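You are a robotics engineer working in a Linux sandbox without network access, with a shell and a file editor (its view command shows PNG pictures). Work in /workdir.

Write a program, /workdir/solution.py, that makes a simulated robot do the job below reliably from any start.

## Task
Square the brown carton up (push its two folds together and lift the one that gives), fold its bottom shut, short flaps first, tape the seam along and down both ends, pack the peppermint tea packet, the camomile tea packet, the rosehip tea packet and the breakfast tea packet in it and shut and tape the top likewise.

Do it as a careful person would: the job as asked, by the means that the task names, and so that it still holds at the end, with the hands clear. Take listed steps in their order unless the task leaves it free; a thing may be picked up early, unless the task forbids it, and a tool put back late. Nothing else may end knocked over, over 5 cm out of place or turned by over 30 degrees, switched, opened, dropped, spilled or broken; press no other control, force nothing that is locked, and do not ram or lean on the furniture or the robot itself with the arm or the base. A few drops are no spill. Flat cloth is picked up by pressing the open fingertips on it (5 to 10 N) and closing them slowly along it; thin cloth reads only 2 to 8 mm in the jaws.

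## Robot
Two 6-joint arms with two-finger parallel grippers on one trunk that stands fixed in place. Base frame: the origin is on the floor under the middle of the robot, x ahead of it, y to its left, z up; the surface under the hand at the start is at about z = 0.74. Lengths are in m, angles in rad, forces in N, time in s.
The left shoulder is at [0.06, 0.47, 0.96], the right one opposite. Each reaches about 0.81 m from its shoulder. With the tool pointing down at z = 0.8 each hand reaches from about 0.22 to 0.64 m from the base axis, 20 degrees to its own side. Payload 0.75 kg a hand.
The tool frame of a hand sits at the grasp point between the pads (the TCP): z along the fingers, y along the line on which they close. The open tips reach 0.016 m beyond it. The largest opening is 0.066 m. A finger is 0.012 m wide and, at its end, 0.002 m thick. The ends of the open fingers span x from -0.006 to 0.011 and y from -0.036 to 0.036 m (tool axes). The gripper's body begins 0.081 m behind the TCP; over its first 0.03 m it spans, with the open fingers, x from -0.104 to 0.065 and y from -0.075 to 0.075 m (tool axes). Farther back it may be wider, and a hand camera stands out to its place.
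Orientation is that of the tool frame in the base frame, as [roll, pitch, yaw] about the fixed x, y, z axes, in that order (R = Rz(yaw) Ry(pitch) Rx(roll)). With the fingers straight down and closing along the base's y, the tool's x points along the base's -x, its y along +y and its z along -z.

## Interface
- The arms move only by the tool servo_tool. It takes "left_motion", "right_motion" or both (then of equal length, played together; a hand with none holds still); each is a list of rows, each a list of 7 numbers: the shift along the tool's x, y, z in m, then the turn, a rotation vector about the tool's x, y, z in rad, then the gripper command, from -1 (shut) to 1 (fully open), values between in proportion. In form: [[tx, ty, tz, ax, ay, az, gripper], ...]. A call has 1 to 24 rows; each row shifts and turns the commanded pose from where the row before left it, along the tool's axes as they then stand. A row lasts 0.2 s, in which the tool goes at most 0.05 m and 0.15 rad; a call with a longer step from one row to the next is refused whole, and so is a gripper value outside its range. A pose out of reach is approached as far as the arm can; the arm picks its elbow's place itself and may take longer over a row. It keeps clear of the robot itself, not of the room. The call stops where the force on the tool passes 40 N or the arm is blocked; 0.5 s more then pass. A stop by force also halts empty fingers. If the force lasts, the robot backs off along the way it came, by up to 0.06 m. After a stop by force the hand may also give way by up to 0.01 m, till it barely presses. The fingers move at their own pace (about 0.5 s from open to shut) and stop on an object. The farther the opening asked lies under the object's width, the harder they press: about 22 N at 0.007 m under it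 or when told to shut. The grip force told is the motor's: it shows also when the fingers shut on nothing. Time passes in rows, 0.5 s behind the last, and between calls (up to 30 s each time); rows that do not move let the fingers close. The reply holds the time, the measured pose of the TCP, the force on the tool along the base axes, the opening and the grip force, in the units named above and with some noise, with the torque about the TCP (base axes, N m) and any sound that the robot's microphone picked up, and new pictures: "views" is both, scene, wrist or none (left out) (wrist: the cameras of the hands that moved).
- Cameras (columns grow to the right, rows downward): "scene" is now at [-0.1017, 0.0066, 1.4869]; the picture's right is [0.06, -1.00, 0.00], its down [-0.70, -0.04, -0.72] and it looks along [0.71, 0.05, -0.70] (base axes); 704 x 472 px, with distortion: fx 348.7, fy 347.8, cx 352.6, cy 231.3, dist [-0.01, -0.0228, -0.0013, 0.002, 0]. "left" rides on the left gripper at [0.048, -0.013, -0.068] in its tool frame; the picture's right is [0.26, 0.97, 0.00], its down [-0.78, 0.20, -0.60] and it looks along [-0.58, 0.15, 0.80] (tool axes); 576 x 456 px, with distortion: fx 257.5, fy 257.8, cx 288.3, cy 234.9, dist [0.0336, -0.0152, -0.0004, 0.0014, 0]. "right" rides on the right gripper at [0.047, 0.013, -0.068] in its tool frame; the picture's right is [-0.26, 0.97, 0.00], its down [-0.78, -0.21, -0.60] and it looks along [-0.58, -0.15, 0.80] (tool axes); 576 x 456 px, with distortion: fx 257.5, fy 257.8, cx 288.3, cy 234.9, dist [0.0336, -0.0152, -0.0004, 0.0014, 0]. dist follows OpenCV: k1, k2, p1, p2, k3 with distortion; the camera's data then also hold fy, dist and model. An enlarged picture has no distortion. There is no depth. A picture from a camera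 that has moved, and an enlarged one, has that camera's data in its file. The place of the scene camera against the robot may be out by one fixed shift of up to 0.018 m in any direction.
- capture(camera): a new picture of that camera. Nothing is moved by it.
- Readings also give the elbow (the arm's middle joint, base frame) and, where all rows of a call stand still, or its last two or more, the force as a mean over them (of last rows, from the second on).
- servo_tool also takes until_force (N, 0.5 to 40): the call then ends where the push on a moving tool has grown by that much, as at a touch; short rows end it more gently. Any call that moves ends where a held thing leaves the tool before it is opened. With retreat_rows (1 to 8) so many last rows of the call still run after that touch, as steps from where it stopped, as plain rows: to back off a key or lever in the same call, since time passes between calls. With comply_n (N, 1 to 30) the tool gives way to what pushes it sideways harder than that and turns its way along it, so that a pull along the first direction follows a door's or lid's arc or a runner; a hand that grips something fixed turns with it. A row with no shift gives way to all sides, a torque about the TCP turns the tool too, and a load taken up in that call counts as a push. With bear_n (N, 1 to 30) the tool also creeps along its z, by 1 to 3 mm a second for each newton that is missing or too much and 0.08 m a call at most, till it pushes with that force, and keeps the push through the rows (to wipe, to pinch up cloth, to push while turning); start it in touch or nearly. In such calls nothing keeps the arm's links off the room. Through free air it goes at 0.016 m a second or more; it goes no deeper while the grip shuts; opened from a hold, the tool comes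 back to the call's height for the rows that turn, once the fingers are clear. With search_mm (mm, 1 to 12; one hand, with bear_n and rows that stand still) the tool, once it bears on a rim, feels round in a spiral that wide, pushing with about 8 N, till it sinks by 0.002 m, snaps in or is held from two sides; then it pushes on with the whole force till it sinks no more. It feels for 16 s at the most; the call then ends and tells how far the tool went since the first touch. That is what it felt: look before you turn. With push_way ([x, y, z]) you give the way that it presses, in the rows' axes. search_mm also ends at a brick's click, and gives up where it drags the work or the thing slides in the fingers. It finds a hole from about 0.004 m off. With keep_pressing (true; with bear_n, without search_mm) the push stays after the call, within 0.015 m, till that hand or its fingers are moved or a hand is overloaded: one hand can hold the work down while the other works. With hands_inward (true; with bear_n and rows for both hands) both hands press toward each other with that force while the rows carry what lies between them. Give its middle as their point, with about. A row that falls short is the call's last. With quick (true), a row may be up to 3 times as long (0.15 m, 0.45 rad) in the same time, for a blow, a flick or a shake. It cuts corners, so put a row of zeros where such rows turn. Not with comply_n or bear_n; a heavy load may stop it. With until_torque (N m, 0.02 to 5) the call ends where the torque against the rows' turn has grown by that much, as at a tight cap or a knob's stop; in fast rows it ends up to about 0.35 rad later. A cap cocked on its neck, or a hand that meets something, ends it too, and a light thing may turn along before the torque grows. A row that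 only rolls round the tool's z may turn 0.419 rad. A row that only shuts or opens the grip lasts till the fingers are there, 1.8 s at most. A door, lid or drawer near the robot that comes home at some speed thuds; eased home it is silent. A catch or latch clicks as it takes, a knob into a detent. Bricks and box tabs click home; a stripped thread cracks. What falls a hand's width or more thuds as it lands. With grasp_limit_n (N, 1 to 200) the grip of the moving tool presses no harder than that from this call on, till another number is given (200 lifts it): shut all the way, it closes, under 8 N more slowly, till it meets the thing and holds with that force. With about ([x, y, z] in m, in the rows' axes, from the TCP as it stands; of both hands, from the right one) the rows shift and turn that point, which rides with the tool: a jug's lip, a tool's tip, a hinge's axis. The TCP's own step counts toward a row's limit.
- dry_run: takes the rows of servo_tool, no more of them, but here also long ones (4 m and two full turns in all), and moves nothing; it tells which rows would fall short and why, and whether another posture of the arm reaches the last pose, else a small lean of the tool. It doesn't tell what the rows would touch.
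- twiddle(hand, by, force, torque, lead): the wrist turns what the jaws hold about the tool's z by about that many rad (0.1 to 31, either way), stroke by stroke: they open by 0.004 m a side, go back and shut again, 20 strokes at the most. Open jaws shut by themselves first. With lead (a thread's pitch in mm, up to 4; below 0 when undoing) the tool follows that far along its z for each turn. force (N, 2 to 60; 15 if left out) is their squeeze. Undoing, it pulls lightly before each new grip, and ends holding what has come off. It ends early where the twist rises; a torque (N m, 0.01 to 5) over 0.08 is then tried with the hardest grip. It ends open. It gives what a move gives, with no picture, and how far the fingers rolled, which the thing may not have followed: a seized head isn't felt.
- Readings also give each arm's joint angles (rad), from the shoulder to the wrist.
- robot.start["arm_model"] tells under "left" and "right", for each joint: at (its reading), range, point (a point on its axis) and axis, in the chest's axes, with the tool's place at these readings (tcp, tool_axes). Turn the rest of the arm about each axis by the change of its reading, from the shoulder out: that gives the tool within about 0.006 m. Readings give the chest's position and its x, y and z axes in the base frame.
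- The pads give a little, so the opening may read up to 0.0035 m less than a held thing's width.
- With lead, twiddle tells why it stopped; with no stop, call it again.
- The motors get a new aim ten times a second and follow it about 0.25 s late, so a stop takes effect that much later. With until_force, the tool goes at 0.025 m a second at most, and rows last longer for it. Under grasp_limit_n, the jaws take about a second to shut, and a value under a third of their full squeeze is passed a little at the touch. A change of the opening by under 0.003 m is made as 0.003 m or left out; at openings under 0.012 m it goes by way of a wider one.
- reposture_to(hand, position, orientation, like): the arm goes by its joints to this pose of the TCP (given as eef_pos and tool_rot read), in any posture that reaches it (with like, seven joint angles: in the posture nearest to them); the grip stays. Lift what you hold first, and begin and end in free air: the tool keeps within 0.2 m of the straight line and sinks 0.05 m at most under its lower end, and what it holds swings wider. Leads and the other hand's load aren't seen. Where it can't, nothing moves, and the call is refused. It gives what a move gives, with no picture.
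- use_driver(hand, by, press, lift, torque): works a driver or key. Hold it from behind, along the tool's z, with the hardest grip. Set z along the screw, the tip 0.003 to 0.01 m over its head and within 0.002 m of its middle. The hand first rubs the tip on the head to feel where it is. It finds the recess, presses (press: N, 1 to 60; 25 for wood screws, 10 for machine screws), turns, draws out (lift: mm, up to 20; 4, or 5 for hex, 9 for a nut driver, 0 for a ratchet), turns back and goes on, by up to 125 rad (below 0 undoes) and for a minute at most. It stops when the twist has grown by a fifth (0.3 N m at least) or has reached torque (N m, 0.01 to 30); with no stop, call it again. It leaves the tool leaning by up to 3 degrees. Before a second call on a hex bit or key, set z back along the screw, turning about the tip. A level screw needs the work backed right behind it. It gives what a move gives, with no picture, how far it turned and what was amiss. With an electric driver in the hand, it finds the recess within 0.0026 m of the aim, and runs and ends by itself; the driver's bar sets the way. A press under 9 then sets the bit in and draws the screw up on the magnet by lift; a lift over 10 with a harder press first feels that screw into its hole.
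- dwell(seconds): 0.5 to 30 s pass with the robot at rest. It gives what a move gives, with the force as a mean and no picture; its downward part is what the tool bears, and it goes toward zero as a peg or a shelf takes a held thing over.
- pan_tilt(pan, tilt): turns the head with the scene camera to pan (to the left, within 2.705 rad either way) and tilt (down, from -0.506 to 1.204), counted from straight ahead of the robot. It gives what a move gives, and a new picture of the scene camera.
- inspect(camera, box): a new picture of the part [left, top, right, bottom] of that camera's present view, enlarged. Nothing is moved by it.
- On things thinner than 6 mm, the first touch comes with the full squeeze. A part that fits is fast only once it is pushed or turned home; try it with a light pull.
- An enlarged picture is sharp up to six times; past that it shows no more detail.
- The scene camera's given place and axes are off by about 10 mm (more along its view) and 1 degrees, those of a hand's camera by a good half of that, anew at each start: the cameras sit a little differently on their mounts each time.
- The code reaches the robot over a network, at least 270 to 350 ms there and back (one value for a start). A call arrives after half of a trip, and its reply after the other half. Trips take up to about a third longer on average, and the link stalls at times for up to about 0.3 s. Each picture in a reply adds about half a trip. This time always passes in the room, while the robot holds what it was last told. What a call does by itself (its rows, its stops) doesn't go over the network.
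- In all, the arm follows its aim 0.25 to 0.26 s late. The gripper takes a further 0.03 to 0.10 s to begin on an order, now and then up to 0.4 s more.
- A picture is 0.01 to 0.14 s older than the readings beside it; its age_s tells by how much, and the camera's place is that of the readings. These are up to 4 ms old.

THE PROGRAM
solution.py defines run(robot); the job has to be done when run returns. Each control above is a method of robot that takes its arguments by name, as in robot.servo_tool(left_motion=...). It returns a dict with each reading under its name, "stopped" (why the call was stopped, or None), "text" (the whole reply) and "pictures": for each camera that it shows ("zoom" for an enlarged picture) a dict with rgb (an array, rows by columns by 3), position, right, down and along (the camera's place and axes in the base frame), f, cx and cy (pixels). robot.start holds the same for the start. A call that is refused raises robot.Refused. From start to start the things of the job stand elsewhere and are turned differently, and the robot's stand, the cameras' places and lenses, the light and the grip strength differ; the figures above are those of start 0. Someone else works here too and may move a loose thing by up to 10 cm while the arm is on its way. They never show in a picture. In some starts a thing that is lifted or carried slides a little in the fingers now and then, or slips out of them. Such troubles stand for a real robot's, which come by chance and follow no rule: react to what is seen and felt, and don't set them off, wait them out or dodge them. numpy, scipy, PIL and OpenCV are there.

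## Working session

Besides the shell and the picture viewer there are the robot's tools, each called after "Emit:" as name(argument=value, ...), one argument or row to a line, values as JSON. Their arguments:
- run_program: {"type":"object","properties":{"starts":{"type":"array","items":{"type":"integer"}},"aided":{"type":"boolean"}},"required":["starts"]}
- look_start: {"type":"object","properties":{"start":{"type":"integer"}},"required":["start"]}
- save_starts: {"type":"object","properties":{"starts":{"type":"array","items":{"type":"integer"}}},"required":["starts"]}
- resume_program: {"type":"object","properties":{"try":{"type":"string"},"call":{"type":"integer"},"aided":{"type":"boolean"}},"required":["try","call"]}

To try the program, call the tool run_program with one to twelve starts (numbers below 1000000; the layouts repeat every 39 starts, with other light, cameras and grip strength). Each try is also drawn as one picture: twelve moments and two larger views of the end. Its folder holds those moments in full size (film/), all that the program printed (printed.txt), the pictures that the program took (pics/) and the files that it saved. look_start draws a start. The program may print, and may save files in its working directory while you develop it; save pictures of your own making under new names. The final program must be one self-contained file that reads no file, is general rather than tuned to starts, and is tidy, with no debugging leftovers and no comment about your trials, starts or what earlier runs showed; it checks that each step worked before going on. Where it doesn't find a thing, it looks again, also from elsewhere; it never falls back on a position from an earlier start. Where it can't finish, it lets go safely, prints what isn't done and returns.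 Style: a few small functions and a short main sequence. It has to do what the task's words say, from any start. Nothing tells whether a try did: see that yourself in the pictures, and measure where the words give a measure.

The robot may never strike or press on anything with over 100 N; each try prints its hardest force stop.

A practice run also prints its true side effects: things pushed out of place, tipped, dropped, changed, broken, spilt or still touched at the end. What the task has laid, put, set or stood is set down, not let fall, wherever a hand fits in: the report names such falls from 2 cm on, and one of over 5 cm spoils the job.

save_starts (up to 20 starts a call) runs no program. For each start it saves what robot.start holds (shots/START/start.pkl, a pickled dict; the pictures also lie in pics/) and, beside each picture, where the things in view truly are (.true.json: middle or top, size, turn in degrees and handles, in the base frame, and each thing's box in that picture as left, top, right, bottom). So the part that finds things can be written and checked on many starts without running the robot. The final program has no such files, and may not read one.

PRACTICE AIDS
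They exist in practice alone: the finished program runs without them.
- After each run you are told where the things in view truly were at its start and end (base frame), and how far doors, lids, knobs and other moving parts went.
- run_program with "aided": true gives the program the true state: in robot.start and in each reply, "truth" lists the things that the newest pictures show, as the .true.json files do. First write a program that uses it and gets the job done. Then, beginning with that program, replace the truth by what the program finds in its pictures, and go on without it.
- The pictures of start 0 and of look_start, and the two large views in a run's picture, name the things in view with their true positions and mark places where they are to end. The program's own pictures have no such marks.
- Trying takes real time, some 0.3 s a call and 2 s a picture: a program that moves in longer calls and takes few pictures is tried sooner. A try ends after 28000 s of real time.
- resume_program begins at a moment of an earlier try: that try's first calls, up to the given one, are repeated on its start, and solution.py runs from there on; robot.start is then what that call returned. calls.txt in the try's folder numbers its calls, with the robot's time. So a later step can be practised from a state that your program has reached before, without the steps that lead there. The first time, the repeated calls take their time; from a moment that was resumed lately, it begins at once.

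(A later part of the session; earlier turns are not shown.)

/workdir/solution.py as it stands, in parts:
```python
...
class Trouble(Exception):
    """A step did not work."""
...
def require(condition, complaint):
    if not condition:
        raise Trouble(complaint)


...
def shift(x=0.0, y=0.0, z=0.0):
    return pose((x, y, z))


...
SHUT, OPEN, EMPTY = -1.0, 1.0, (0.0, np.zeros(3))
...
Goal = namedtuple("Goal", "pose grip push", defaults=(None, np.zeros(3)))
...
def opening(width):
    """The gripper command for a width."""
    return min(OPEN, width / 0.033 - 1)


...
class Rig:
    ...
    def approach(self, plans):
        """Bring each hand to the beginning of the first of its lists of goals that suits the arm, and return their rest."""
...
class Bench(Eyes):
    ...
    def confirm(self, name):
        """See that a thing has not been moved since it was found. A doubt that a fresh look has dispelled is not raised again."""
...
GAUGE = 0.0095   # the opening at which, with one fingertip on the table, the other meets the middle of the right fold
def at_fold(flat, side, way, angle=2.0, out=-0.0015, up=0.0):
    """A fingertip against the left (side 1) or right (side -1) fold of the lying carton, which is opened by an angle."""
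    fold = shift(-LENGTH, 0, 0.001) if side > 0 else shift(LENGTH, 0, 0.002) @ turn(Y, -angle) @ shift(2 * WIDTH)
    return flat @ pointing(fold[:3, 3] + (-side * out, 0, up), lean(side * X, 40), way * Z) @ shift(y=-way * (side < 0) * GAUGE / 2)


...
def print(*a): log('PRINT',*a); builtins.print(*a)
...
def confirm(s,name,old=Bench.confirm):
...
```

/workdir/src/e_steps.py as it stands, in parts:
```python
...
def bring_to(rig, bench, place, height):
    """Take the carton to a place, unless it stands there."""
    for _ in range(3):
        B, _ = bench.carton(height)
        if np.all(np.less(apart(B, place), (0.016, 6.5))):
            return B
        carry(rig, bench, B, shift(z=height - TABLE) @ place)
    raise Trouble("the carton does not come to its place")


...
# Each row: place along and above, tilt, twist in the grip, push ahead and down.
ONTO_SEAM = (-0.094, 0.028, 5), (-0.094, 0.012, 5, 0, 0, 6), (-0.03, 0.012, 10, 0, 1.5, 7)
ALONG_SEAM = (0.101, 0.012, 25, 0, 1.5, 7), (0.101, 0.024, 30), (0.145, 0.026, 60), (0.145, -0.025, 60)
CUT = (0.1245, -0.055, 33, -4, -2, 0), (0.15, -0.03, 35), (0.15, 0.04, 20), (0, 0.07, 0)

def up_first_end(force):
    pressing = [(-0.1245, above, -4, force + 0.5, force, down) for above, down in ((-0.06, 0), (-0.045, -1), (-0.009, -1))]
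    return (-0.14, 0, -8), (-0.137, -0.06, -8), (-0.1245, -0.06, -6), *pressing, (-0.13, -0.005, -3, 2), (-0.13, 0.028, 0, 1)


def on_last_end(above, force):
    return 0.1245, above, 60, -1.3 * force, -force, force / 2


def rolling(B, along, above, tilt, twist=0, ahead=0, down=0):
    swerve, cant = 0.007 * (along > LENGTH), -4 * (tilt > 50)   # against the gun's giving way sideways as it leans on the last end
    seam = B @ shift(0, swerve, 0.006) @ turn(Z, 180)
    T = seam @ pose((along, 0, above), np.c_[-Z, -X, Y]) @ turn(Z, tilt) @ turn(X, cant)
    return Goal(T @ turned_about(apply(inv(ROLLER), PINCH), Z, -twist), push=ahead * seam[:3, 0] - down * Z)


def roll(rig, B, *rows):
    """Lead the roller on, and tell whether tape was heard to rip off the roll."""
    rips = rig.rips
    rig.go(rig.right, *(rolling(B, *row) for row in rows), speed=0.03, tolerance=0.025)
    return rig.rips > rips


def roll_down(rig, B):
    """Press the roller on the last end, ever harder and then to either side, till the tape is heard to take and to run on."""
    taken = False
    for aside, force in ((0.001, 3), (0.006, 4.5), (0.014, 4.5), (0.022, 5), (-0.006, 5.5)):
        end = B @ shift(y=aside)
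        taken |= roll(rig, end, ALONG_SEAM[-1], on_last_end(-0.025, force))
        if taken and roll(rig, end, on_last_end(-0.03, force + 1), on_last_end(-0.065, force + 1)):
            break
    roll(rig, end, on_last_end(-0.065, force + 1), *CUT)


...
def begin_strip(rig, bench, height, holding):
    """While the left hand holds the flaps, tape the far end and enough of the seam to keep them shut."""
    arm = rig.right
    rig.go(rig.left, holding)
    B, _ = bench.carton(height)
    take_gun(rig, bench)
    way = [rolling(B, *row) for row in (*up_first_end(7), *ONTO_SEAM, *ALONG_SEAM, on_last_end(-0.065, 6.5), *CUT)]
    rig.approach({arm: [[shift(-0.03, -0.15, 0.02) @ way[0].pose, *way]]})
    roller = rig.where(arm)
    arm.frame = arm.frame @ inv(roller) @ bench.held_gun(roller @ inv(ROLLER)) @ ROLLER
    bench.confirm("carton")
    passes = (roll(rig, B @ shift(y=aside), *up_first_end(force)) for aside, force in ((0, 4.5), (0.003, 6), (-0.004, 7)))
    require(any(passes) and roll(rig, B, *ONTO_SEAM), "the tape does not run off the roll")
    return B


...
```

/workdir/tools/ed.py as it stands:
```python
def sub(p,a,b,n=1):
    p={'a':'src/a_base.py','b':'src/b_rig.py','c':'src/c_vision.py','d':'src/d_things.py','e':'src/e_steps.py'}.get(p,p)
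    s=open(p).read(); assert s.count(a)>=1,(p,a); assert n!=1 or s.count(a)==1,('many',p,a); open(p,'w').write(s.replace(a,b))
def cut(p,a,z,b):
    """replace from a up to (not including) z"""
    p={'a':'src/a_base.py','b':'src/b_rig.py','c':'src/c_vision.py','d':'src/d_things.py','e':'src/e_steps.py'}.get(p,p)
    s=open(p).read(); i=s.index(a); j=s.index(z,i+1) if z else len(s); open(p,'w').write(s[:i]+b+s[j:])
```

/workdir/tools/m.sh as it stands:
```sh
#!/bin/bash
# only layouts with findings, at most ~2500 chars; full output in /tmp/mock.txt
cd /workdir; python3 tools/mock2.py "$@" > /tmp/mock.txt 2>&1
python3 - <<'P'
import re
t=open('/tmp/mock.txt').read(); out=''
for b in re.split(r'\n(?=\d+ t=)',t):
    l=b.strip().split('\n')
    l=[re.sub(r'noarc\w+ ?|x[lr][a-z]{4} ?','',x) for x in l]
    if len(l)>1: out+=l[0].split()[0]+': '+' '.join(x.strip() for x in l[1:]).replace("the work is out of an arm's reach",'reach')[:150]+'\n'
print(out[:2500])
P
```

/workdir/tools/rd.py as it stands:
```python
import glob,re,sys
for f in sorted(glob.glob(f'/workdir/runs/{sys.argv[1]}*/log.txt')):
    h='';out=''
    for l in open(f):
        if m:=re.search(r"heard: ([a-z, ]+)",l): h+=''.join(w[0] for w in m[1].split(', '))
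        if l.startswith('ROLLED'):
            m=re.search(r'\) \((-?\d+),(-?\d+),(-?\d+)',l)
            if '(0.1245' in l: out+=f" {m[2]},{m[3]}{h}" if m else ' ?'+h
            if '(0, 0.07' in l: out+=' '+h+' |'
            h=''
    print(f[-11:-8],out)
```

```bash
cd /workdir; cp -r src backup/src_079; python3 tools/rd.py 079; for s in 126 128 140 144 150 151 152 153 154 155 156 157; do echo "== $s"; grep -h "TAPE near\|TAPE far" runs/079_start$s/log.txt | sed 's/\[[0-9]*\] TAPE//' | tr '\n' ';'; echo; grep -h "ROLLED (-0.13, 0.028" runs/079_start$s/log.txt | cut -c29- | tr '\n' ';'; echo; done; python3 tools/ends.py 079
```

```text
126  -13,-29 -10,-26r -17,-63r s | 6,-19 1,-21r -9,-60rsr s |
128  -12,-28 -9,-27r -14,-61r s | 1,-23 7,-24r 6,-57r s | 3,-22 1,-24r -7,-60rsr s |
140  6,-26r 5,-62r s | 0,-20r -0,-55rsr s |
144  2,-21r -1,-57r s | 2,-16r 2,-49rsr s |
150  -7,-16r -14,-51r s | 3,-14r 1,-48rsr rs |
151  -4,-22 -8,-23r -8,-55r s | 8,-16r 3,-54rsr s |
152  -7,-19r -16,-55r s | 7,-11r 5,-45r srs |
153  4,-15r -7,-55r s | 3,-14r 3,-49rsr rs |
154  4,-26 -4,-27r -4,-61r s | 6,-21 8,-19r 4,-57rsr s |
155  -0,-21r -3,-56r s | -7,-17r -10,-56rsr s |
156  3,-17r -1,-50r s | 7,-11r 3,-46rsr s |
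157  -3,-14r -10,-48r s | 3,-16r -8,-53rsr rs |
== 126
 near False 4 2 1; near True 33 28 24; far True 35 52 47; near False 2 4 26; near True 39 34 29; far True 21 23 32;
(128,3,27 t-0 w21.9)RR;(129,-0,29 t-1 w21.9)RRR;
== 128
 near False 1 2 4; near True 49 46 42; far False 36 57 1; near True 53 45 42; far False 36 57 0; near True 56 51 46; far True 38 57 53; near True 46 39 35; far True 23 23 30;
(127,-1,26 t-0 w22.0)R;(129,3,28 t-0 w22.0)RR;(131,1,27 t-0 w22.0)RRR;
== 140
 near True 37 28 23; far True 52 49 41; near False 1 2 19; near True 38 32 25; far True 32 38 39;
(126,3,27 t-1 w21.9)RR;(127,-4,28 t-1 w21.9)RRR;
== 144
 near True 22 17 15; far True 56 60 51; near True 31 26 24; far True 33 37 37;
(126,3,28 t-0 w21.8)RR;(126,-2,29 t-1 w21.8)RRR;
== 150
 near True 65 60 54; far True 36 49 47; near True 55 43 41; far True 24 30 42;
(125,-6,25 t-1 w21.8)RR;(130,1,27 t-0 w21.8)RRR;
== 151
 near False 5 2 4; near True 61 57 59; far True 37 52 51; near True 65 56 46; far True 28 24 31;
(128,1,29 t0 w22.0)RR;(129,-3,28 t-1 w22.0)RRR;
== 152
 near False 11 1 1; near True 51 46 41; far True 46 47 42; near False 1 6 23; near True 44 35 31; far True 27 37 41;
(126,-3,27 t-0 w21.8)RR;(131,1,31 t-0 w21.8)RRR;
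== 153
 near False 7 4 3; near True 67 70 75; far True 45 43 39; near False 4 3 20; near True 66 56 43; far True 37 36 39;
(129,-0,28 t-0 w21.8)RR;(130,2,27 t-0 w21.8)RRR;
== 154
 near True 56 50 43; far True 39 43 33; near True 56 50 42; far True 20 29 40;
(127,5,27 t-0 w21.9)RR;(131,-0,26 t-0 w21.9)RRR;
== 155
 near False 6 2 1; near True 47 45 41; far True 44 39 34; near False 1 8 23; near True 47 44 37; far True 24 31 38;
(126,-0,26 t-1 w21.9)RR;(132,-0,23 t0 w21.9)RRR;
== 156
 near False 15 1 3; near True 40 35 25; far True 44 33 32; near True 34 26 24; far True 28 33 33;
(129,-3,26 t0 w21.8)RR;(129,1,29 t-1 w21.8)RRR;
== 157
 near False 7 3 2; near True 72 66 64; far True 37 48 40; near True 50 47 38; far True 19 26 39;
(129,-5,30 t0 w21.8)RR;(133,2,27 t0 w21.8)RRR;
```

View /tmp/m.png

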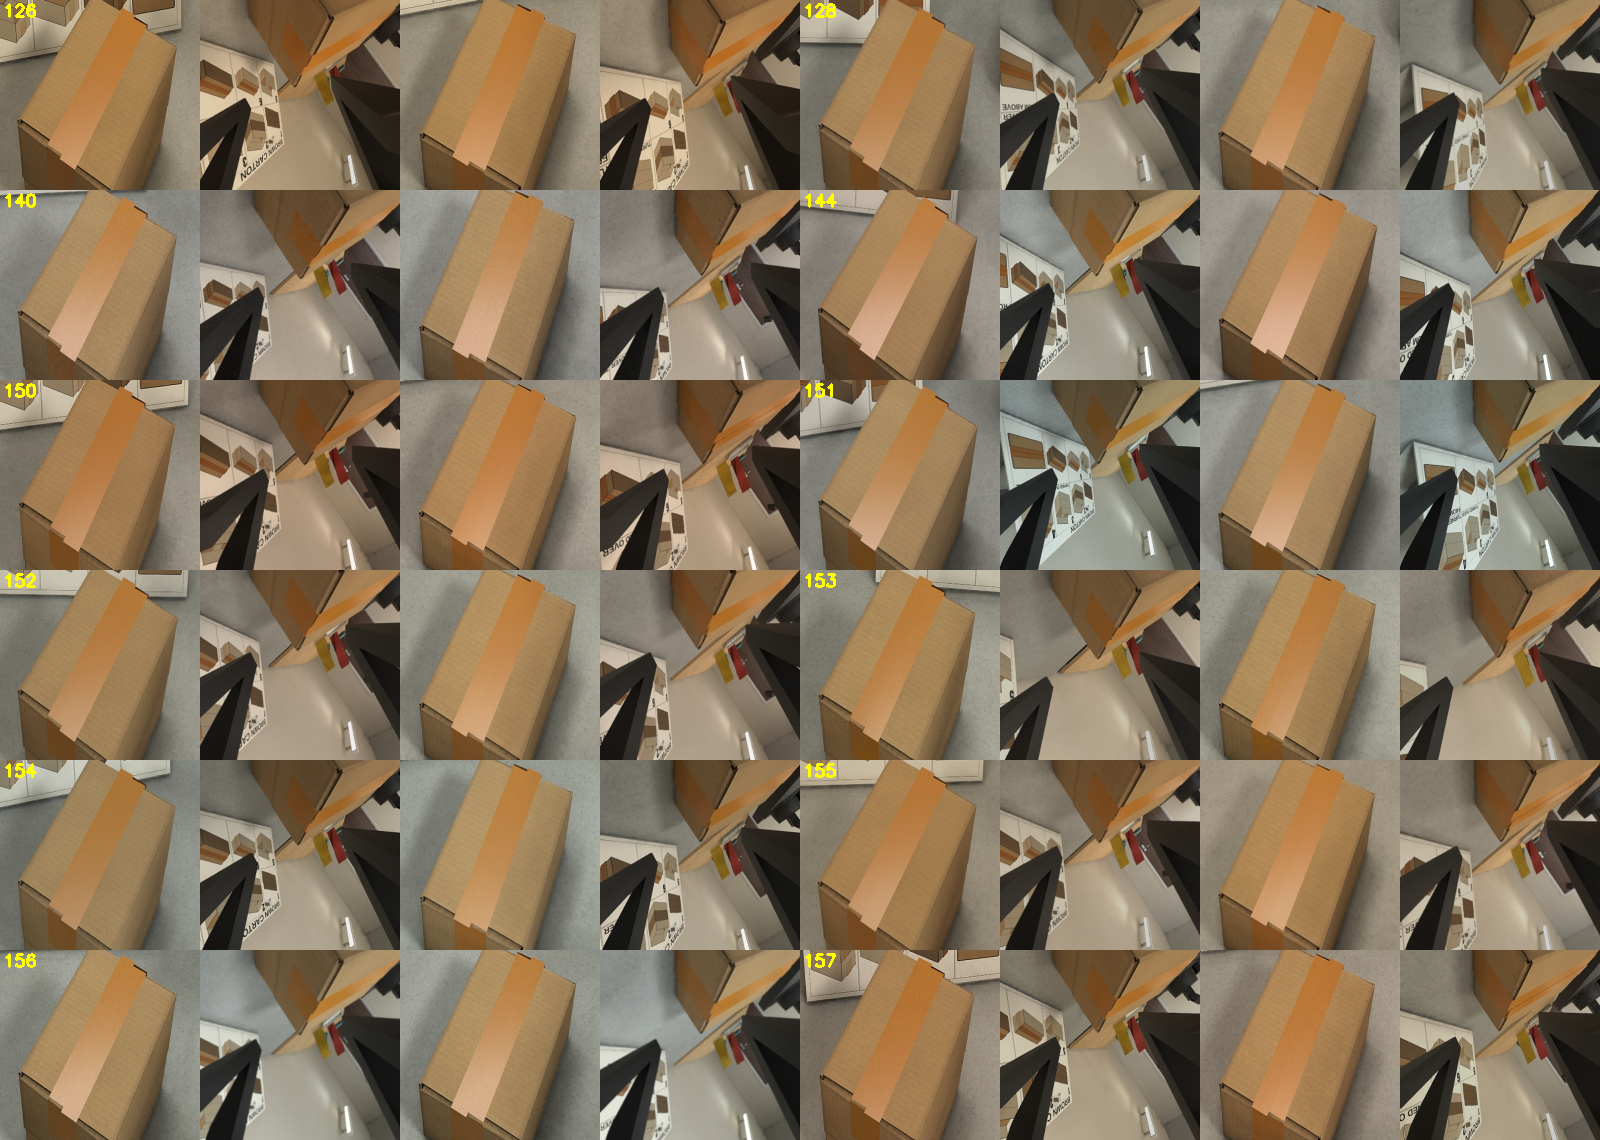

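```bash
cd /workdir && python3 - <<'E'
exec(open('tools/ed.py').read())
sub('e','''ONTO_SEAM = (-0.094''','''TO_FIRST_END = (-0.14, 0, -8), (-0.137, -0.06, -8), (-0.1245, -0.06, -6)
OFF_FIRST_END = (-0.13, -0.005, -3, 2), (-0.13, 0.028, 0, 1)
ONTO_SEAM = (-0.094''')
cut('e','def up_first_end','def on_last_end','''def on_first_end(above, force):
    return -0.1245, above, -4, force + 0.5, force, -1 * (above > -0.05)


''')
sub('e','''def roll_down(rig, B):''','''def roll_up(rig, B):
    """Press the roller low on the first end, ever harder, till the tape is heard to take, and lead it up."""
    for aside, force in ((0, 4.5), (0.002, 6), (-0.003, 7)):
        end = B @ shift(y=aside)
        if roll(rig, end, *TO_FIRST_END, on_first_end(-0.06, force), on_first_end(-0.04, force)):
            roll(rig, end, on_first_end(-0.009, force), *OFF_FIRST_END)
            return
    raise Trouble("the tape does not take on the carton's end")


def roll_down(rig, B):''')
sub('e','(*up_first_end(7), *ONTO_SEAM, *ALONG','(*TO_FIRST_END, on_first_end(-0.06, 7), *OFF_FIRST_END, *ONTO_SEAM, *ALONG')
cut('e','    passes = (roll','    return B\n','''    roll_up(rig, B)
    require(roll(rig, B, *ONTO_SEAM), "the tape does not run off the roll")
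''')
sub('e','''    way = [rolling(B, *row) for row in (*TO_FIRST_END, on_first_end(-0.06, 7), *OFF_FIRST_END, *ONTO_SEAM, *ALONG_SEAM, on_last_end(-0.065, 6.5), *CUT)]
''','''    rows = *TO_FIRST_END, on_first_end(-0.06, 7), *OFF_FIRST_END, *ONTO_SEAM, *ALONG_SEAM, on_last_end(-0.065, 6.5), *CUT
    way = [rolling(B, *row) for row in rows]
''')
E
sed -n '/^GUN_WEIGHT/,/^def on_handle/p;/^def begin_strip/,/^def tape/p' src/e_steps.py; grep -n "rip" tools/mock2.py | head; tools/m.sh; cat src/*.py > solution.py; python3 -m pyflakes solution.py 2>&1 | head; awk 'length>150' solution.py | wc -l
```

```text
GUN_WEIGHT, GUN_MIDDLE = 4.4, np.array([0.0265, 0, 0])

# The roller's way up one end, along the seam and round to the other end, where tilting the gun at last brings the blade on.
# Each row: place along and above, tilt, twist in the grip, push ahead and down.
TO_FIRST_END = (-0.14, 0, -8), (-0.137, -0.06, -8), (-0.1245, -0.06, -6)
OFF_FIRST_END = (-0.13, -0.005, -3, 2), (-0.13, 0.028, 0, 1)
ONTO_SEAM = (-0.094, 0.028, 5), (-0.094, 0.012, 5, 0, 0, 6), (-0.03, 0.012, 10, 0, 1.5, 7)
ALONG_SEAM = (0.101, 0.012, 25, 0, 1.5, 7), (0.101, 0.024, 30), (0.145, 0.026, 60), (0.145, -0.025, 60)
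CUT = (0.1245, -0.055, 33, -4, -2, 0), (0.15, -0.03, 35), (0.15, 0.04, 20), (0, 0.07, 0)


def on_first_end(above, force):
    return -0.1245, above, -4, force + 0.5, force, -1 * (above > -0.05)


def on_last_end(above, force):
    return 0.1245, above, 60, -1.3 * force, -force, force / 2


def rolling(B, along, above, tilt, twist=0, ahead=0, down=0):
    swerve, cant = 0.007 * (along > LENGTH), -4 * (tilt > 50)   # against the gun's giving way sideways as it leans on the last end
    seam = B @ shift(0, swerve, 0.006) @ turn(Z, 180)
    T = seam @ pose((along, 0, above), np.c_[-Z, -X, Y]) @ turn(Z, tilt) @ turn(X, cant)
    return Goal(T @ turned_about(apply(inv(ROLLER), PINCH), Z, -twist), push=ahead * seam[:3, 0] - down * Z)


def roll(rig, B, *rows):
    """Lead the roller on, and tell whether tape was heard to rip off the roll."""
    rips = rig.rips
    rig.go(rig.right, *(rolling(B, *row) for row in rows), speed=0.03, tolerance=0.025)
    return rig.rips > rips


def roll_up(rig, B):
    """Press the roller low on the first end, ever harder, till the tape is heard to take, and lead it up."""
    for aside, force in ((0, 4.5), (0.002, 6), (-0.003, 7)):
        end = B @ shift(y=aside)
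        if roll(rig, end, *TO_FIRST_END, on_first_end(-0.06, force), on_first_end(-0.04, force)):
            roll(rig, end, on_first_end(-0.009, force), *OFF_FIRST_END)
            return
    raise Trouble("the tape does not take on the carton's end")


def roll_down(rig, B):
    """Press the roller on the last end, ever harder and then to either side, till the tape is heard to take and to run on."""
    taken = False
    for aside, force in ((0.001, 3), (0.006, 4.5), (0.014, 4.5), (0.022, 5), (-0.006, 5.5)):
        end = B @ shift(y=aside)
        taken |= roll(rig, end, ALONG_SEAM[-1], on_last_end(-0.025, force))
        if taken and roll(rig, end, on_last_end(-0.03, force + 1), on_last_end(-0.065, force + 1)):
            break
    roll(rig, end, on_last_end(-0.065, force + 1), *CUT)


def on_handle(degrees, along=-0.034, depth=0.022, way=-1):
def begin_strip(rig, bench, height, holding):
    """While the left hand holds the flaps, tape the far end and enough of the seam to keep them shut."""
    arm = rig.right
    rig.go(rig.left, holding)
    B, _ = bench.carton(height)
    take_gun(rig, bench)
    rows = *TO_FIRST_END, on_first_end(-0.06, 7), *OFF_FIRST_END, *ONTO_SEAM, *ALONG_SEAM, on_last_end(-0.065, 6.5), *CUT
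    way = [rolling(B, *row) for row in rows]
    rig.approach({arm: [[shift(-0.03, -0.15, 0.02) @ way[0].pose, *way]]})
    roller = rig.where(arm)
    arm.frame = arm.frame @ inv(roller) @ bench.held_gun(roller @ inv(ROLLER)) @ ROLLER
    bench.confirm("carton")
    roll_up(rig, B)
    require(roll(rig, B, *ONTO_SEAM), "the tape does not run off the roll")
    return B


def tape(rig, bench, height):
11:        def f(**k): s.t+=0.9+0.2*len(k.get('left_motion',k.get('right_motion',[]))); return dict(s.start,text='rip',stopped=None)
14:Rig.width=lambda s,a: 0.046 if a.load[0]==.3 else (0.022 if W['step'] in('seal','take_gun','begin_strip') else 0.002) if a.grip==SHUT else (a.grip+1)*.033
21:    if L.load[0]==.3 and L.grip==SHUT and not W['held'] and W['P']:
23:    elif L.grip!=SHUT and W['held']:
30:        P={a:ap(a,states[a][k][0] if a in states else a.joints,a.grip) for a in s.arms}
36:        if W['step']=='stand_up' and s.right.load[0] and s.right.grip==SHUT:
41:            if a.load[0]<1.5 and (sweep or W['step'] not in('seal','take_gun','begin_strip')): note(h+'gun',min(bg(A,W['G'],(-.015,-.045,-.03),(.09,.06,.03)),bg(A,W['G'],(-.155,-.03,-.03),(0,0,.02)),bg(A,W['G'],(0,-.063,-.03),(.154,0,.03))),.01)
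78:    W['box']=seen(b,'carton',pose((*W['at'][:2,3],h),W['at'][:3,:3])); W['shut']=sys._getframe(1).f_code.co_name in('begin_strip','turn_over') or W.get('taped'); return W['box'],(90,)*4 if W['shut'] else (0,)*4
106:        for x in rig.arms: x.joints=REST.copy(); x.aim=x.nominal(REST); x.frame=TIPS; x.load=EMPTY; x.push=np.zeros(3); x.grip=OPEN

python3.13: No module named pyflakes
1
```

```bash
cd /workdir && cat src/*.py | cmp - solution.py && echo "solution == src" && python3 -m py_compile solution.py && ls runs | tail -3 && awk 'length>150 {print FILENAME": "FNR": "$0}' src/*.py; head -30 solution.py; python3 - <<'E'
import ast,re
s=open('/workdir/solution.py').read(); t=ast.parse(s)
names=set()
for n in ast.walk(t):
    if isinstance(n,(ast.FunctionDef,ast.ClassDef)): names.add(n.name)
for n in t.body:
    if isinstance(n,ast.Assign):
        for x in ast.walk(n):
            if isinstance(x,ast.Name) and isinstance(x.ctx,ast.Store): names.add(x.id)
    if isinstance(n,(ast.Import,ast.ImportFrom)):
        for a in n.names: names.add(a.asname or a.name)
print('unused:',[n for n in names if len(re.findall(r'\b'+n+r'\b',s))<2])
print(re.findall(r'open\(|truth|pickle|imwrite',s))
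E
```

```text
solution == src
079_start155
079_start156
079_start157
src/e_steps.py: 190:     paths = rig.approach({arm: [[Goal(at_fold(flat, arm.side, way, angle, 0.03, 0.09), grip), *(at_fold(flat, arm.side, way, a) for a, _ in (*arc, *over))]
"""Squares up a flat carton, shuts and tapes its bottom, packs four tea packets, shuts and tapes its top."""
import re
from collections import namedtuple
from contextlib import suppress
from itertools import chain, groupby, product

import cv2
import numpy as np
from scipy.optimize import least_squares, minimize
from scipy.spatial.transform import Rotation

X, Y, Z = np.eye(3)
TABLE = 0.74


class Trouble(Exception):
    """A step did not work."""


class Refusal(Trouble):
    """The robot refused a call."""


def require(condition, complaint):
    if not condition:
        raise Trouble(complaint)


# ---------------------------------------------------------------- poses (4 x 4 matrices)

unused: []
[]
```

```bash
cd /workdir && python3 - <<'E'
exec(open('tools/ed.py').read())
cut('e','    paths = rig.approach({arm: [[Goal(at_fold','    bench.confirm("carton")','''    paths = rig.approach({arm: [[Goal(at_fold(flat, arm.side, way, angle, 0.03, 0.09), grip),
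                                 *(at_fold(flat, arm.side, way, a) for a, _ in (*arc, *over))] for way in (1, -1)]
                          for arm, grip in ((left, SHUT), (right, opening(GAUGE)))})
''')
E
tools/m.sh; cat src/*.py > solution.py; python3 -m py_compile solution.py && cp solution.py backup/solution_080.py && cp -r src backup/src_080; head -3 /tmp/mock.txt | cut -c1-200; wc -l solution.py
```

```text
0 t=879 pics=109 x=0 cpu=10 ros>(0.30,0.40)t0 pep>(0.30,0.16)t0 drag2 xlsqua xlsqua xrseal xrseal noarctap xrturn xrturn xlbend xrbend xlbend xrbend noarctap
1 t=906 pics=117 x=0 cpu=8 pep>(0.27,0.31)t0 noarcros ros>(0.35,0.31)t25 drag2 xlsqua xlsqua xrseal xrseal gun+0.03,+0 noarctap xrturn xrturn xlbend xrbend xlbend xrbend noarctap gun-0.03,+0
2 t=935 pics=117 x=0 cpu=9 cam>(0.29,0.31)t0 ros>(0.29,0.19)t25 bre>(0.36,0.31)t0 pep>(0.36,0.19)t0 drag2 xlsqua xlsqua xrseal xrseal noarctap xrturn xrturn xlbend xrbend xlbend xrbend noarctap
1518 solution.py
```

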